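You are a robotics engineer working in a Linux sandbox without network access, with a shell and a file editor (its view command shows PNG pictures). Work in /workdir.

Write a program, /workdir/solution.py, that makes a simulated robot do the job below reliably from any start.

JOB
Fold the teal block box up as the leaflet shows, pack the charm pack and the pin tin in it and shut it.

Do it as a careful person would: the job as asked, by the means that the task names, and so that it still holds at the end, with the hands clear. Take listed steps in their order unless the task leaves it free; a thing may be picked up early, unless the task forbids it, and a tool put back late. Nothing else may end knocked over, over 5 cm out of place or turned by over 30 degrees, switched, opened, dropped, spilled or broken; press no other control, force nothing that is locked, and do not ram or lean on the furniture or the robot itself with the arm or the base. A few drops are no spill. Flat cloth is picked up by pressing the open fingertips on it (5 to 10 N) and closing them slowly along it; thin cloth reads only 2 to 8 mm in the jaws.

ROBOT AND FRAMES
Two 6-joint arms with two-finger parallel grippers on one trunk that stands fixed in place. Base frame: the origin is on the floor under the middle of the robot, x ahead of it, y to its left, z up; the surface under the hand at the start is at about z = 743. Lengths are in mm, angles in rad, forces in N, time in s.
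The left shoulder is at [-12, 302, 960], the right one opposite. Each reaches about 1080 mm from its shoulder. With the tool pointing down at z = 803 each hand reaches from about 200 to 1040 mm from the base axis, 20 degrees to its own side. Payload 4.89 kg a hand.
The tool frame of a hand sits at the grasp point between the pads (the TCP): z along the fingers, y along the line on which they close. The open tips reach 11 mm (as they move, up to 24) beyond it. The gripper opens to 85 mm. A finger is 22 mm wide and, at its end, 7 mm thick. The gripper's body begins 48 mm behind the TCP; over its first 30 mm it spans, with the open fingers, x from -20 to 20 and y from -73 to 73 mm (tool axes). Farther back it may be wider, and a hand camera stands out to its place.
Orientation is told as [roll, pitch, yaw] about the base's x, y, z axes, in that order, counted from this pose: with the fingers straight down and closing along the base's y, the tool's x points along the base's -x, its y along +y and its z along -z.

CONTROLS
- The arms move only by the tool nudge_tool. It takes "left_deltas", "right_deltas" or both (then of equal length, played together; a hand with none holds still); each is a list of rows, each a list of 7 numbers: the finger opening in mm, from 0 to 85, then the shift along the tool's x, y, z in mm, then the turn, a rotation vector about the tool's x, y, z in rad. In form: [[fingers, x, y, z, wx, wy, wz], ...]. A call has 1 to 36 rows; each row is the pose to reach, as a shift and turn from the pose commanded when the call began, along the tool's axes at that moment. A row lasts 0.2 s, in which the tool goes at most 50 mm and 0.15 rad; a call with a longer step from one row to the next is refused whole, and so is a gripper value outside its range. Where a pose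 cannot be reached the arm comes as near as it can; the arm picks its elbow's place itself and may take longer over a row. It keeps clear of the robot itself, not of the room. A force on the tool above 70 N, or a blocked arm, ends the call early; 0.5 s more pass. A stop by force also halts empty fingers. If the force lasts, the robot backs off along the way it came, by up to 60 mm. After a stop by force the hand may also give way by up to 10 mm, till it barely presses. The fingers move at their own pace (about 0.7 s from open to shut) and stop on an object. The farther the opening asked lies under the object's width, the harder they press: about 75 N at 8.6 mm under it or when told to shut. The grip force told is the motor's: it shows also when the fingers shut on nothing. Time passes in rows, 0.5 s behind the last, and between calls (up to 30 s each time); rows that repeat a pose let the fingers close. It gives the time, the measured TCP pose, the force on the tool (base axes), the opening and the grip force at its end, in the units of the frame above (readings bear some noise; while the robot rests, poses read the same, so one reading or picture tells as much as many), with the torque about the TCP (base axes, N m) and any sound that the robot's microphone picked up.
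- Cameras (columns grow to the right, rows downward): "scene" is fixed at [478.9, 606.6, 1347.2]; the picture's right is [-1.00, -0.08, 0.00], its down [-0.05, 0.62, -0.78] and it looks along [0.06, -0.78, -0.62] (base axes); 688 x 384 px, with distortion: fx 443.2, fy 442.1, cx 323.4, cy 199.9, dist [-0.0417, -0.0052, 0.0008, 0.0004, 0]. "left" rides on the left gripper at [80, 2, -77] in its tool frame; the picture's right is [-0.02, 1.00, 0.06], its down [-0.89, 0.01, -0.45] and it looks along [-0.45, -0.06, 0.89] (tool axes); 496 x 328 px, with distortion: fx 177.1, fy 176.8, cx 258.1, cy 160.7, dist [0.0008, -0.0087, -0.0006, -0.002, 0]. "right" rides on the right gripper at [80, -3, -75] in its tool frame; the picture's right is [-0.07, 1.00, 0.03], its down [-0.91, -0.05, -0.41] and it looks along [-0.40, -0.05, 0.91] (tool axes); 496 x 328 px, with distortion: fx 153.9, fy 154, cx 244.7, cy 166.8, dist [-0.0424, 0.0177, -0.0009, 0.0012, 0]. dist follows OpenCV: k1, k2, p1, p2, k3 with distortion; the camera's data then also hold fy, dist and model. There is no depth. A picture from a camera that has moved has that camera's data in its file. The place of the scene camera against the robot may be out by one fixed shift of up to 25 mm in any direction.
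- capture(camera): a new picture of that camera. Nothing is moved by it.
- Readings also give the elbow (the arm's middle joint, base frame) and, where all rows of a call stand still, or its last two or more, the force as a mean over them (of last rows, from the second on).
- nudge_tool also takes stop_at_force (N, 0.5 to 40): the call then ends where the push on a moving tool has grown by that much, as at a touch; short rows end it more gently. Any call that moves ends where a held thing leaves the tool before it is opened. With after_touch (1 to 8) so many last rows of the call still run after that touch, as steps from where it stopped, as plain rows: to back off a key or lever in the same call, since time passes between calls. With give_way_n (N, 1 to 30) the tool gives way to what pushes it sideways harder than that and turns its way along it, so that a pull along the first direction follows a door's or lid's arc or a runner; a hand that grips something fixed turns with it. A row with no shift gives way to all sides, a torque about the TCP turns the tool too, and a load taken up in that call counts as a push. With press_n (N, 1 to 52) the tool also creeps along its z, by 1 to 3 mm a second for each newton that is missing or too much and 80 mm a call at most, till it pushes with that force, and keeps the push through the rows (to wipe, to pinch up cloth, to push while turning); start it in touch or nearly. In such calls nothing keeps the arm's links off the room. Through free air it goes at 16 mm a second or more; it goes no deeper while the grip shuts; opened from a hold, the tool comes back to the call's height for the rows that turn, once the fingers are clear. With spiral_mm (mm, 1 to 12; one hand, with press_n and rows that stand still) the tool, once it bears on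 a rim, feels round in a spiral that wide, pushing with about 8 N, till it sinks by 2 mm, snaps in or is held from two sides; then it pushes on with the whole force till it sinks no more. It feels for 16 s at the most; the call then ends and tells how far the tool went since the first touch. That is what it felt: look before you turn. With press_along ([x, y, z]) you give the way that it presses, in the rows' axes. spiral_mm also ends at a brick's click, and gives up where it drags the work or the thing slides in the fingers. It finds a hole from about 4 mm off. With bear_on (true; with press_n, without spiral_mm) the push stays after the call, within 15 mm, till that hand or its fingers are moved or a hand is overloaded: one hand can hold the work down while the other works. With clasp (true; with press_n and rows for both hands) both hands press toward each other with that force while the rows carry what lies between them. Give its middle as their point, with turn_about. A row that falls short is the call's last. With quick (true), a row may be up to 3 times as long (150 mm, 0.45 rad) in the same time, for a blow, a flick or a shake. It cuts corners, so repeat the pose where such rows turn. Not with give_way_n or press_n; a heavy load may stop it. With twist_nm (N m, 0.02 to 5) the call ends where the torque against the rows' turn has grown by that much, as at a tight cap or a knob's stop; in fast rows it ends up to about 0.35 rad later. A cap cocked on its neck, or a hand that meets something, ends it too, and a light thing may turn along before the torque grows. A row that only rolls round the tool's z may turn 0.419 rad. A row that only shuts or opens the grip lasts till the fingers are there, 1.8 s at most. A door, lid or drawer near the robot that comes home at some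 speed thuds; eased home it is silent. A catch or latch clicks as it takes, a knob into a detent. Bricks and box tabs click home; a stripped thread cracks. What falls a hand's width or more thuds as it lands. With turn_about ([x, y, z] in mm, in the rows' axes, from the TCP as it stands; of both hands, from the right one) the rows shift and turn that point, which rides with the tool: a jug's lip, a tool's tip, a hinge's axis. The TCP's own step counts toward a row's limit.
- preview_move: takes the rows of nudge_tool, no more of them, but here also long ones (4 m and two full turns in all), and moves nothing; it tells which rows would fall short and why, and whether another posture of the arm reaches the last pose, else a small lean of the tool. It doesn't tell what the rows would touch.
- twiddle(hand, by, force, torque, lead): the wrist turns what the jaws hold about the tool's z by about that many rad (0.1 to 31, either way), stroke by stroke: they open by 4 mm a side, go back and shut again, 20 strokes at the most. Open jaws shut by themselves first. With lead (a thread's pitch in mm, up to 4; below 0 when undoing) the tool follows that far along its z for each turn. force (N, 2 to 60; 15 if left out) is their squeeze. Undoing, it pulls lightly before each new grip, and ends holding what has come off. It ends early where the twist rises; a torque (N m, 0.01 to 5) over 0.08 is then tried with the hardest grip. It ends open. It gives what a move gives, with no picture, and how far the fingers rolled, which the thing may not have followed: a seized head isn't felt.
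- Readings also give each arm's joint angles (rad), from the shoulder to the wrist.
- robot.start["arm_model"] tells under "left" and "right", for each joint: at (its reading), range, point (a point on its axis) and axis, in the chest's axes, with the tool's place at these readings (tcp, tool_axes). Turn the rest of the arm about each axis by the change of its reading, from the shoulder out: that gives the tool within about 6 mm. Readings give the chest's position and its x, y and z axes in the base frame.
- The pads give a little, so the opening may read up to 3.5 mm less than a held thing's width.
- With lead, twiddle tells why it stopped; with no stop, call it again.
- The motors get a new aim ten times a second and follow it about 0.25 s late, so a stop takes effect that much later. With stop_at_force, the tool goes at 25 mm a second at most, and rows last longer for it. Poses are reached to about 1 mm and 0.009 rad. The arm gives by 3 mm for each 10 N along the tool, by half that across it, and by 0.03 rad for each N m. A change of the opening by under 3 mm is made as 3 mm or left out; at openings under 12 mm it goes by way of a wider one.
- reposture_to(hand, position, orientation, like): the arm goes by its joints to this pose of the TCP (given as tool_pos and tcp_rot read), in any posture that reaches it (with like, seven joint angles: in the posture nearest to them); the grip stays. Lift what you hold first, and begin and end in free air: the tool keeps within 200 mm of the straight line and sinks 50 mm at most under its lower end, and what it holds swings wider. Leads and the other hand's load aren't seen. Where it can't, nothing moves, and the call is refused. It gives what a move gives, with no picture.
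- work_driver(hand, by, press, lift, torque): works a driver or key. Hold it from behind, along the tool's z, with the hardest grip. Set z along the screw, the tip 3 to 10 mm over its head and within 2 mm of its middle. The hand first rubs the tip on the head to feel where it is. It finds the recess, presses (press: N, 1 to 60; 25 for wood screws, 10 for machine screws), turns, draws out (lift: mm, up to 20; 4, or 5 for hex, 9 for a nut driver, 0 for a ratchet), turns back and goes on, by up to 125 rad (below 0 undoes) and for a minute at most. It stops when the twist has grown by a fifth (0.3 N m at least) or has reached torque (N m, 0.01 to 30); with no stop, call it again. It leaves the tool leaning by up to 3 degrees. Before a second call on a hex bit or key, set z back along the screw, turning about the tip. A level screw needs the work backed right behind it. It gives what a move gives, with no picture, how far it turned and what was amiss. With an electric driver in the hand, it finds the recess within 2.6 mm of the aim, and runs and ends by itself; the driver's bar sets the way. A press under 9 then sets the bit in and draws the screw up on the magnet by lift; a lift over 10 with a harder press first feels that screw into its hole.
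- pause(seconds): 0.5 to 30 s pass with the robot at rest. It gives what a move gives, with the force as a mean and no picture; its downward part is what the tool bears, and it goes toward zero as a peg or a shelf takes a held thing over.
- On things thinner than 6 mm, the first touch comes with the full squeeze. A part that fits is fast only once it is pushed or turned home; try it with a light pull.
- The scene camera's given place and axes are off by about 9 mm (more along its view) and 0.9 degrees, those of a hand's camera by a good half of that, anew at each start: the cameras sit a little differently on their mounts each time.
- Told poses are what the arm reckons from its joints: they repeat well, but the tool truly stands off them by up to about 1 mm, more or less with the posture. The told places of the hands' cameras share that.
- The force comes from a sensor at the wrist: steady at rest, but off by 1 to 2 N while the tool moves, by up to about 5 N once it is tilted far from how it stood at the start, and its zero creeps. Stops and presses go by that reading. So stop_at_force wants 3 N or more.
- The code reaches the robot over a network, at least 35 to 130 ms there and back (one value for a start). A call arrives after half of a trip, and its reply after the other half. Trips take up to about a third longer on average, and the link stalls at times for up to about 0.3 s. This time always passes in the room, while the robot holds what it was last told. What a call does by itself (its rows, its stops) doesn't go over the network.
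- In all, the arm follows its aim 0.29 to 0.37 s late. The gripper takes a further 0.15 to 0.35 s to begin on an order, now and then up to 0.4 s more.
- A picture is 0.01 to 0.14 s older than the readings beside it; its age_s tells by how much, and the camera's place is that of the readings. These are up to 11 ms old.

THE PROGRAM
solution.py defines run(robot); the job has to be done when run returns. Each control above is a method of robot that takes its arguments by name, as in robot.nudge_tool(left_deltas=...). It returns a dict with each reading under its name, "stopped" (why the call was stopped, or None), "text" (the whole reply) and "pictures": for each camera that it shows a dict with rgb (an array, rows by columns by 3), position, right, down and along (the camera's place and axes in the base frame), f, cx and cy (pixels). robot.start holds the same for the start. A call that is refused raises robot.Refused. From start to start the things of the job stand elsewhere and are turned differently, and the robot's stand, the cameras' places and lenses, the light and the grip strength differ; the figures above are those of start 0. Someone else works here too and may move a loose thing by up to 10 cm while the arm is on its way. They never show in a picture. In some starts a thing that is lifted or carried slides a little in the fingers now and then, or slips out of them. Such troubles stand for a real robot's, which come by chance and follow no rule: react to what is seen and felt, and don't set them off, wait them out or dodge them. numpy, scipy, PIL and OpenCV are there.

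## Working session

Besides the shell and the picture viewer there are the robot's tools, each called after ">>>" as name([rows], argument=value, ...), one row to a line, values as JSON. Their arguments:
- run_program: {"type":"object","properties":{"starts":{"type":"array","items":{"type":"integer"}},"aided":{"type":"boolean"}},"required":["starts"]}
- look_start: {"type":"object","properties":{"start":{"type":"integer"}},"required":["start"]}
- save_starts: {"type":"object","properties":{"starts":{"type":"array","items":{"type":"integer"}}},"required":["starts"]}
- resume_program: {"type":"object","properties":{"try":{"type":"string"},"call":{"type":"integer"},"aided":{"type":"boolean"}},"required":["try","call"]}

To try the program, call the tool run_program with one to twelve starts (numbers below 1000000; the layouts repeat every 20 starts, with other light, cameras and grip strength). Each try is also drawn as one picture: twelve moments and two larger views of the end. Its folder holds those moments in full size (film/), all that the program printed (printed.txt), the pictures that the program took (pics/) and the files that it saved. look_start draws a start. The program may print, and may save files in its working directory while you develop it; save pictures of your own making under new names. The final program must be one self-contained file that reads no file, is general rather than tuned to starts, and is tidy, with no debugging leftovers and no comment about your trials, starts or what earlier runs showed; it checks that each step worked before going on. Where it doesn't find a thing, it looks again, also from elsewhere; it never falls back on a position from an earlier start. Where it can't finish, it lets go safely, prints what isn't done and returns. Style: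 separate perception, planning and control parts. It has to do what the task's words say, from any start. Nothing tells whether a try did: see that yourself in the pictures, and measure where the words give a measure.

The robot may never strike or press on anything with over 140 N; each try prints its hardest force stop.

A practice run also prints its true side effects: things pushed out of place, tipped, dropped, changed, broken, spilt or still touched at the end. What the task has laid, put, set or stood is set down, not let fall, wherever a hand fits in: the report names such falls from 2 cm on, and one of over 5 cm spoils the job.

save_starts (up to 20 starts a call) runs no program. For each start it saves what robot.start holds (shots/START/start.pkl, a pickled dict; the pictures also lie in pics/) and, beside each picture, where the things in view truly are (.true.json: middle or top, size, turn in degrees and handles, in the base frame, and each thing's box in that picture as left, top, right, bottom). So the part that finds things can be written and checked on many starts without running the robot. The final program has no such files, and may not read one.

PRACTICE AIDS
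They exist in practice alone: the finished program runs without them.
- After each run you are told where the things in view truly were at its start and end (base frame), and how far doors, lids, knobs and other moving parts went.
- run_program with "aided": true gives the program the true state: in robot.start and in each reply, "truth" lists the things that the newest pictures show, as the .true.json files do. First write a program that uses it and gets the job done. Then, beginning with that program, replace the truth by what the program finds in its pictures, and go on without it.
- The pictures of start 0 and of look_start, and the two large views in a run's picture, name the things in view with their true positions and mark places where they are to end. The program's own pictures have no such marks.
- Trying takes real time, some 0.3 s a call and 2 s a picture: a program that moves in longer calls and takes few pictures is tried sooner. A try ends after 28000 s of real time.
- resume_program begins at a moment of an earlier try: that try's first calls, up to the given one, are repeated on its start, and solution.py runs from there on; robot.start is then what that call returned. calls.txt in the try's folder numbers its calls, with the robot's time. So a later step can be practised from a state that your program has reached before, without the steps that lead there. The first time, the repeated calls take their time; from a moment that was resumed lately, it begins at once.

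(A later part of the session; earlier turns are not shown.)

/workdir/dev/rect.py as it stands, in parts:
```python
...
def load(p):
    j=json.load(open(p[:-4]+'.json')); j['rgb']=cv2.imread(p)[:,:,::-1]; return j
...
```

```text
truly, parts that move: teal block box right side turns from 90 (shut) to 0 (open) degrees: -0 at the start, -0 to 161.9 on the way, 89.7 at the end; teal block box right front ear turns from 90 (shut) to 0 (open) degrees: -0 at the start, -78.9 to 167.7 on the way, 89.6 at the end; teal block box right back ear turns from 90 (shut) to 0 (open) degrees: 0 at the start, -78.9 to 167.8 on the way, 89.5 at the end; teal block box front wall turns from 90 (shut) to 0 (open) degrees: -0 at the start, -0 to 90 on the way, 89.5 at the end; teal block box wall top turns from 90 (shut) to 0 (open) degrees: -0 at the start, -0 to 94.9 on the way, 93.5 at the end; teal block box back wall turns from 90 (shut) to 0 (open) degrees: -0 at the start, -1.8 to 90.5 on the way, 87.8 at the end; teal block box inner wall turns from 90 (shut) to 0 (open) degrees: -0 at the start, -0 to 109.6 on the way, 85.7 at the end; teal block box left side turns from 90 (shut) to 0 (open) degrees: -0 at the start, -0 to 162.2 on the way, 89.8 at the end
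The box is folded, packed and shut.

start 713: the program ran to its end; ended at 551 s after 360 calls; force stops 0; side effects: none; picture: runs/080_start713/film.png
truly, at the start (base frame, mm): teal block box middle [735.0, 122.0, 754.0], turned 32.0 degrees; charm pack middle [946.0, -62.0, 762.0], turned 9.0 degrees; teal block box inside top [734.0, 123.0, 756.0], turned 32.0 degrees; pin tin middle [1020.0, -8.0, 765.0], turned -93.0 degrees; teal block box left lid wing middle [534.0, 261.0, 754.0], turned to 0.0 degrees (shut 90.0, open 0.0); teal block box left back ear middle [584.0, 160.0, 754.0], turned to 0.0 degrees (shut 90.0, open 0.0); teal block box lid middle [618.0, 310.0, 754.0], turned to 0.0 degrees (shut 90.0, open 0.0); teal block box back wall middle [675.0, 218.0, 754.0], turned to -0.0 degrees (shut 90.0, open 0.0); teal block box left side middle [643.0, 65.0, 754.0], turned to -0.0 degrees (shut 90.0, open 0.0); teal block box lid flap middle [564.0, 397.0, 754.0], turned to 0.0 degrees (shut 90.0, open 0.0); purple-edged project board middle [728.0, 179.0, 748.0], turned -53.0 degrees; teal block box right lid wing middle [700.0, 364.0, 754.0], turned to 0.0 degrees (shut 90.0, open 0.0); teal block box left front ear middle [703.0, -31.0, 754.0], turned to -0.0 degrees (shut 90.0, open 0.0); teal block box right back ear middle [768.0, 274.0, 754.0], turned to 0.0 degrees (shut 90.0, open 0.0); teal block box inner wall middle [826.0, -25.0, 754.0], turned to 0.0 degrees (shut 90.0, open 0.0); teal block box right side middle [827.0, 179.0, 754.0], turned to -0.0 degrees (shut 90.0, open 0.0)
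truly, at the end (base frame, mm): teal block box middle [743.0, 119.0, 754.0], turned 31.0 degrees; teal block box inside top [742.0, 121.0, 756.0], turned 31.0 degrees; teal block box wall top middle [786.0, 48.0, 807.0], turned to 93.8 degrees (shut 90.0, open 0.0); teal block box front wall middle [788.0, 45.0, 781.0], turned to 89.5 degrees (shut 90.0, open 0.0); teal block box left back ear middle [655.0, 164.0, 781.0], turned to 89.5 degrees (shut 90.0, open 0.0); teal block box inner wall middle [784.0, 51.0, 781.0], turned to 85.4 degrees (shut 90.0, open 0.0); teal block box back wall middle [698.0, 195.0, 781.0], turned to 87.8 degrees (shut 90.0, open 0.0); teal block box lid flap middle [782.0, 55.0, 779.0], turned to 85.2 degrees (shut 90.0, open 0.0); teal block box lid middle [739.0, 125.0, 804.0], turned to 94.5 degrees (shut 90.0, open 0.0); purple-edged project board middle [729.0, 179.0, 748.0], turned -53.0 degrees; teal block box left lid wing middle [677.0, 85.0, 783.0], turned to 96.2 degrees (shut 90.0, open 0.0); teal block box left side middle [673.0, 78.0, 781.0], turned to 89.8 degrees (shut 90.0, open 0.0); teal block box right side middle [813.0, 161.0, 781.0], turned to 89.8 degrees (shut 90.0, open 0.0); block box leaflet middle [1054.0, 272.0, 877.0], turned -52.0 degrees
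truly, parts that move: teal block box left lid wing turns from 90 (shut) to 0 (open) degrees: 0 at the start, 0 to 172 on the way, 96.2 at the end; teal block box left back ear turns from 90 (shut) to 0 (open) degrees: 0 at the start, -78.8 to 167.8 on the way, 89.5 at the end; teal block box lid turns from 90 (shut) to 0 (open) degrees: 0 at the start, -1.7 to 94.6 on the way, 94.5 at the end; teal block box back wall turns from 90 (shut) to 0 (open) degrees: -0 at the start, -0.2 to 90.5 on the way, 87.8 at the end; teal block box left side turns from 90 (shut) to 0 (open) degrees: -0 at the start, -0 to 162.1 on the way, 89.8 at the end; teal block box lid flap turns from 90 (shut) to 0 (open) degrees: 0 at the start, 0 to 103.8 on the way, 85.2 at the end; teal block box right lid wing turns from 90 (shut) to 0 (open) degrees: 0 at the start, 0 to 172 on the way, 96 at the end; teal block box left front ear turns from 90 (shut) to 0 (open) degrees: -0 at the start, -78.9 to 168.1 on the way, 89.6 at the end
The box is folded, packed and shut.

start 714: the program ran to its end; ended at 553 s after 350 calls; force stops 0; side effects: none; picture: runs/080_start714/film.png
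truly, at the start (base frame, mm): teal block box middle [426.0, -60.0, 759.0], turned 1.0 degrees; charm pack middle [429.0, -353.0, 769.0], turned 68.0 degrees; teal block box inside top [426.0, -58.0, 761.0], turned 1.0 degrees; pin tin middle [521.0, -287.0, 770.0], turned -135.0 degrees; teal block box right back ear middle [531.0, 55.0, 759.0], turned to 0.0 degrees (shut 90.0, open 0.0); teal block box right lid wing middle [518.0, 167.0, 759.0], turned to 0.0 degrees (shut 90.0, open 0.0); teal block box right side middle [534.0, -57.0, 759.0], turned to -0.0 degrees (shut 90.0, open 0.0); teal block box back wall middle [423.0, 54.0, 759.0], turned to -0.0 degrees (shut 90.0, open 0.0); purple-edged project board middle [489.0, -42.0, 753.0], turned -86.0 degrees; teal block box lid middle [421.0, 162.0, 759.0], turned to 0.0 degrees (shut 90.0, open 0.0); teal block box inner wall middle [430.0, -232.0, 759.0], turned to 0.0 degrees (shut 90.0, open 0.0); teal block box wall top middle [429.0, -203.0, 759.0], turned to -0.0 degrees (shut 90.0, open 0.0); teal block box front wall middle [428.0, -173.0, 759.0], turned to -0.0 degrees (shut 90.0, open 0.0); teal block box lid flap middle [419.0, 265.0, 759.0], turned to 0.0 degrees (shut 90.0, open 0.0); teal block box left front ear middle [320.0, -175.0, 759.0], turned to -0.0 degrees (shut 90.0, open 0.0); block box leaflet middle [823.0, -93.0, 882.0], turned -86.0 degrees
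truly, at the end (base frame, mm): teal block box middle [428.0, -63.0, 759.0], turned 0.0 degrees; teal block box inside top [428.0, -61.0, 761.0], turned 0.0 degrees; teal block box wall top middle [428.0, -147.0, 813.0], turned to 90.4 degrees (shut 90.0, open 0.0); teal block box front wall middle [428.0, -150.0, 786.0], turned to 89.5 degrees (shut 90.0, open 0.0); teal block box back wall middle [428.0, 25.0, 786.0], turned to 87.8 degrees (shut 90.0, open 0.0); teal block box left back ear middle [375.0, 20.0, 786.0], turned to 89.5 degrees (shut 90.0, open 0.0); teal block box inner wall middle [428.0, -143.0, 786.0], turned to 88.8 degrees (shut 90.0, open 0.0); teal block box lid flap middle [428.0, -138.0, 784.0], turned to 85.2 degrees (shut 90.0, open 0.0); teal block box lid middle [428.0, -56.0, 809.0], turned to 94.5 degrees (shut 90.0, open 0.0); teal block box left lid wing middle [353.0, -59.0, 789.0], turned to 96.4 degrees (shut 90.0, open 0.0); teal block box left side middle [346.0, -63.0, 786.0], turned to 89.7 degrees (shut 90.0, open 0.0); teal block box right side middle [510.0, -63.0, 786.0], turned to 89.7 degrees (shut 90.0, open 0.0); purple-edged project board middle [492.0, -42.0, 753.0], turned -86.0 degrees; block box leaflet middle [823.0, -93.0, 882.0], turned -86.0 degrees
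truly, parts that move: teal block box right back ear turns from 90 (shut) to 0 (open) degrees: 0 at the start, -78.9 to 168.4 on the way, 90 at the end; teal block box right lid wing turns from 90 (shut) to 0 (open) degrees: 0 at the start, 0 to 172 on the way, 96.4 at the end; teal block box right side turns from 90 (shut) to 0 (open) degrees: -0 at the start, -0 to 162 on the way, 89.7 at the end; teal block box back wall turns from 90 (shut) to 0 (open) degrees: -0 at the start, -0.6 to 90.5 on the way, 87.8 at the end; teal block box lid turns from 90 (shut) to 0 (open) degrees: 0 at the start, -1.6 to 94.6 on the way, 94.5 at the end; teal block box inner wall turns from 90 (shut) to 0 (open) degrees: 0 at the start, 0 to 109.8 on the way, 88.8 at the end; teal block box wall top turns from 90 (shut) to 0 (open) degrees: -0 at the start, -0 to 91.1 on the way, 90.4 at the end; teal block box front wall turns from 90 (shut) to 0 (open) degrees: -0 at the start, -0 to 90.6 on the way, 89.5 at the end
The box is folded, packed and shut.

start 717: the program ran to its end; ended at 569 s after 377 calls; force stops 0; side effects: none; picture: runs/080_start717/film.png
truly, at the start (base frame, mm): teal block box middle [711.0, 67.0, 756.0], turned 11.0 degrees; charm pack middle [645.0, -234.0, 764.0], turned 23.0 degrees; teal block box inside top [711.0, 68.0, 758.0], turned 11.0 degrees; pin tin middle [887.0, -229.0, 767.0], turned 116.0 degrees; teal block box left back ear middle [584.0, 156.0, 756.0], turned to 0.0 degrees (shut 90.0, open 0.0); teal block box left lid wing middle [572.0, 268.0, 756.0], turned to 0.0 degrees (shut 90.0, open 0.0); teal block box back wall middle [690.0, 178.0, 756.0], turned to -0.0 degrees (shut 90.0, open 0.0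); teal block box lid middle [669.0, 284.0, 756.0], turned to 0.0 degrees (shut 90.0, open 0.0); teal block box left side middle [605.0, 46.0, 756.0], turned to -0.0 degrees (shut 90.0, open 0.0); teal block box lid flap middle [649.0, 385.0, 756.0], turned to 0.0 degrees (shut 90.0, open 0.0); purple-edged project board middle [709.0, 66.0, 750.0], turned -78.0 degrees; teal block box right lid wing middle [764.0, 306.0, 756.0], turned to 0.0 degrees (shut 90.0, open 0.0); teal block box right back ear middle [796.0, 198.0, 756.0], turned to 0.0 degrees (shut 90.0, open 0.0); teal block box inner wall middle [745.0, -103.0, 756.0], turned to -0.0 degrees (shut 90.0, open 0.0); teal block box left front ear middle [627.0, -65.0, 756.0], turned to -0.0 degrees (shut 90.0, open 0.0); teal block box wall top middle [739.0, -74.0, 756.0], turned to -0.0 degrees (shut 90.0, open 0.0)
truly, at the end (base frame, mm): teal block box middle [727.0, 62.0, 756.0], turned 4.0 degrees; teal block box wall top middle [733.0, -22.0, 809.0], turned to 89.6 degrees (shut 90.0, open 0.0); teal block box front wall middle [733.0, -25.0, 783.0], turned to 89.5 degrees (shut 90.0, open 0.0); teal block box left back ear middle [669.0, 138.0, 783.0], turned to 95.7 degrees (shut 90.0, open 0.0); teal block box back wall middle [721.0, 148.0, 783.0], turned to 89.1 degrees (shut 90.0, open 0.0); teal block box inner wall middle [733.0, -18.0, 783.0], turned to 89.7 degrees (shut 90.0, open 0.0); teal block box lid flap middle [733.0, -14.0, 780.0], turned to 86.8 degrees (shut 90.0, open 0.0); teal block box lid middle [727.0, 67.0, 806.0], turned to 93.2 degrees (shut 90.0, open 0.0); teal block box left lid wing middle [652.0, 59.0, 785.0], turned to 96.8 degrees (shut 90.0, open 0.0); teal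 block box left side middle [646.0, 56.0, 783.0], turned to 89.8 degrees (shut 90.0, open 0.0); teal block box right side middle [809.0, 68.0, 783.0], turned to 89.5 degrees (shut 90.0, open 0.0); purple-edged project board middle [710.0, 66.0, 750.0], turned -78.0 degrees; block box leaflet middle [1016.0, 104.0, 878.0], turned -81.0 degrees
truly, parts that move: teal block box left back ear turns from 90 (shut) to 0 (open) degrees: 0 at the start, -78.8 to 167.1 on the way, 95.7 at the end; teal block box left lid wing turns from 90 (shut) to 0 (open) degrees: 0 at the start, 0 to 172 on the way, 96.8 at the end; teal block box back wall turns from 90 (shut) to 0 (open) degrees: -0 at the start, -1.1 to 90.6 on the way, 89.1 at the end; teal block box lid turns from 90 (shut) to 0 (open) degrees: 0 at the start, -1.6 to 93.2 on the way, 93.2 at the end; teal block box left side turns from 90 (shut) to 0 (open) degrees: -0 at the start, -0 to 162.1 on the way, 89.8 at the end; teal block box lid flap turns from 90 (shut) to 0 (open) degrees: 0 at the start, 0 to 107.2 on the way, 86.8 at the end; teal block box right lid wing turns from 90 (shut) to 0 (open) degrees: 0 at the start, 0 to 172 on the way, 96.9 at the end; teal block box right back ear turns from 90 (shut) to 0 (open) degrees: 0 at the start, -78.9 to 172 on the way, 90.7 at the end
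The box is folded, packed and shut.

start 718: the program ran to its end; ended at 539 s after 363 calls; force stops 0; side effects: none; picture: runs/080_start718/film.png
truly, at the start (base frame, mm): teal block box middle [414.0, -5.0, 743.0], turned 4.0 degrees; charm pack middle [530.0, -295.0, 751.0], turned 136.0 degrees; teal block box inside top [414.0, -3.0, 744.0], turned 4.0 degrees; pin tin middle [433.0, -376.0, 754.0], turned 146.0 degrees; block box leaflet middle [724.0, -108.0, 865.0], turned -99.0 degrees; teal block box right side middle [522.0, 3.0, 743.0], turned to -0.0 degrees (shut 90.0, open 0.0); teal block box right front ear middle [530.0, -110.0, 743.0], turned to -0.0 degrees (shut 90.0, open 0.0); teal block box right back ear middle [514.0, 115.0, 743.0], turned to 0.0 degrees (shut 90.0, open 0.0); purple-edged project board middle [413.0, -7.0, 737.0], turned -93.0 degrees; teal block box front wall middle [422.0, -118.0, 743.0], turned to -0.0 degrees (shut 90.0, open 0.0); teal block box back wall middle [406.0, 108.0, 743.0], turned to -0.0 degrees (shut 90.0, open 0.0); teal block box inner wall middle [426.0, -177.0, 743.0], turned to -0.0 degrees (shut 90.0, open 0.0); teal block box wall top middle [424.0, -148.0, 743.0], turned to -0.0 degrees (shut 90.0, open 0.0); teal block box right lid wing middle [496.0, 226.0, 743.0], turned to 0.0 degrees (shut 90.0, open 0.0); teal block box left side middle [306.0, -12.0, 743.0], turned to -0.0 degrees (shut 90.0, open 0.0); teal block box left front ear middle [314.0, -125.0, 743.0], turned to -0.0 degrees (shut 90.0, open 0.0)
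truly, at the end (base frame, mm): teal block box middle [417.0, -7.0, 743.0], turned 4.0 degrees; teal block box wall top middle [423.0, -91.0, 796.0], turned to 90.0 degrees (shut 90.0, open 0.0); teal block box left front ear middle [371.0, -94.0, 769.0], turned to 89.6 degrees (shut 90.0, open 0.0); teal block box back wall middle [411.0, 80.0, 769.0], turned to 87.9 degrees (shut 90.0, open 0.0); teal block box front wall middle [424.0, -94.0, 769.0], turned to 89.5 degrees (shut 90.0, open 0.0); teal block box inner wall middle [423.0, -87.0, 770.0], turned to 89.2 degrees (shut 90.0, open 0.0); teal block box lid flap middle [423.0, -82.0, 767.0], turned to 85.3 degrees (shut 90.0, open 0.0); teal block box left back ear middle [359.0, 71.0, 769.0], turned to 91.2 degrees (shut 90.0, open 0.0); teal block box lid middle [417.0, 0.0, 792.0], turned to 94.4 degrees (shut 90.0, open 0.0); teal block box left side middle [336.0, -13.0, 769.0], turned to 89.7 degrees (shut 90.0, open 0.0); teal block box left lid wing middle [342.0, -9.0, 772.0], turned to 96.1 degrees (shut 90.0, open 0.0); teal block box right side middle [499.0, -1.0, 769.0], turned to 89.7 degrees (shut 90.0, open 0.0); purple-edged project board middle [415.0, -7.0, 737.0], turned -93.0 degrees; block box leaflet middle [724.0, -108.0, 865.0], turned -99.0 degrees
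truly, parts that move: teal block box right side turns from 90 (shut) to 0 (open) degrees: -0 at the start, -0 to 161.8 on the way, 89.7 at the end; teal block box right front ear turns from 90 (shut) to 0 (open) degrees: -0 at the start, -78.9 to 171.1 on the way, 89.6 at the end; teal block box right back ear turns from 90 (shut) to 0 (open) degrees: 0 at the start, -78.9 to 171.2 on the way, 90.2 at the end; teal block box front wall turns from 90 (shut) to 0 (open) degrees: -0 at the start, -0 to 90.5 on the way, 89.5 at the end; teal block box back wall turns from 90 (shut) to 0 (open) degrees: -0 at the start, -0.7 to 90.5 on the way, 87.9 at the end; teal block box inner wall turns from 90 (shut) to 0 (open) degrees: -0 at the start, -0 to 109.9 on the way, 89.2 at the end; teal block box wall top turns from 90 (shut) to 0 (open) degrees: -0 at the start, -0 to 90.1 on the way, 90 at the end; teal block box right lid wing turns from 90 (shut) to 0 (open) degrees: 0 at the start, 0 to 172 on the way, 96.6 at the end
The box is folded, packed and shut.
```

```bash
cd /workdir; cat > /tmp/ins2.py <<'E'
import glob,json,re,numpy as np,cv2,sys
run=sys.argv[1]; C=eval(sys.argv[2]); out=[]
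def crop(j,c0,R=135):
    c=json.load(open(j)); q=(np.array(c0)+(0,0,25)-c['position'])@np.array([c['right'],c['down'],c['along']]).T
    r=int(R*c['f']/max(q[2],120)); im=cv2.getRectSubPix(cv2.imread(j[:-5]+'.png'),(2*r,2*r),(c['f']*q[0]/q[2]+c['cx'],c['f']*q[1]/q[2]+c['cy']))
    im=cv2.resize(im,(160,160),interpolation=cv2.INTER_CUBIC); return (255*(im/255)**0.7).astype('uint8')
for s,c0 in C.items():
    g=lambda n:sorted(glob.glob(f'runs/{run}_start{s}/pics/*{n}.json'))
    im=np.hstack([crop(j,c0) for j in (g('scene')[-3],g('right')[-4],g('scene')[-1])]); cv2.putText(im,str(s),(2,14),0,.5,(0,0,255),2); out.append(im)
out+=[out[0]*0]*(-len(out)%2)
cv2.imwrite('/tmp/ins.png',np.vstack([np.hstack(out[i:i+2]) for i in range(0,len(out),2)]))
E
python3 /tmp/ins2.py 080 "{700:(523,-120,753),701:(589,-60,751),702:(624,36,746),705:(747,-26,753),707:(710,219,745),709:(451,-37,744),713:(743,119,754),714:(428,-63,759),717:(727,62,756),718:(417,-7,743)}"
```

```text
(no output)
```

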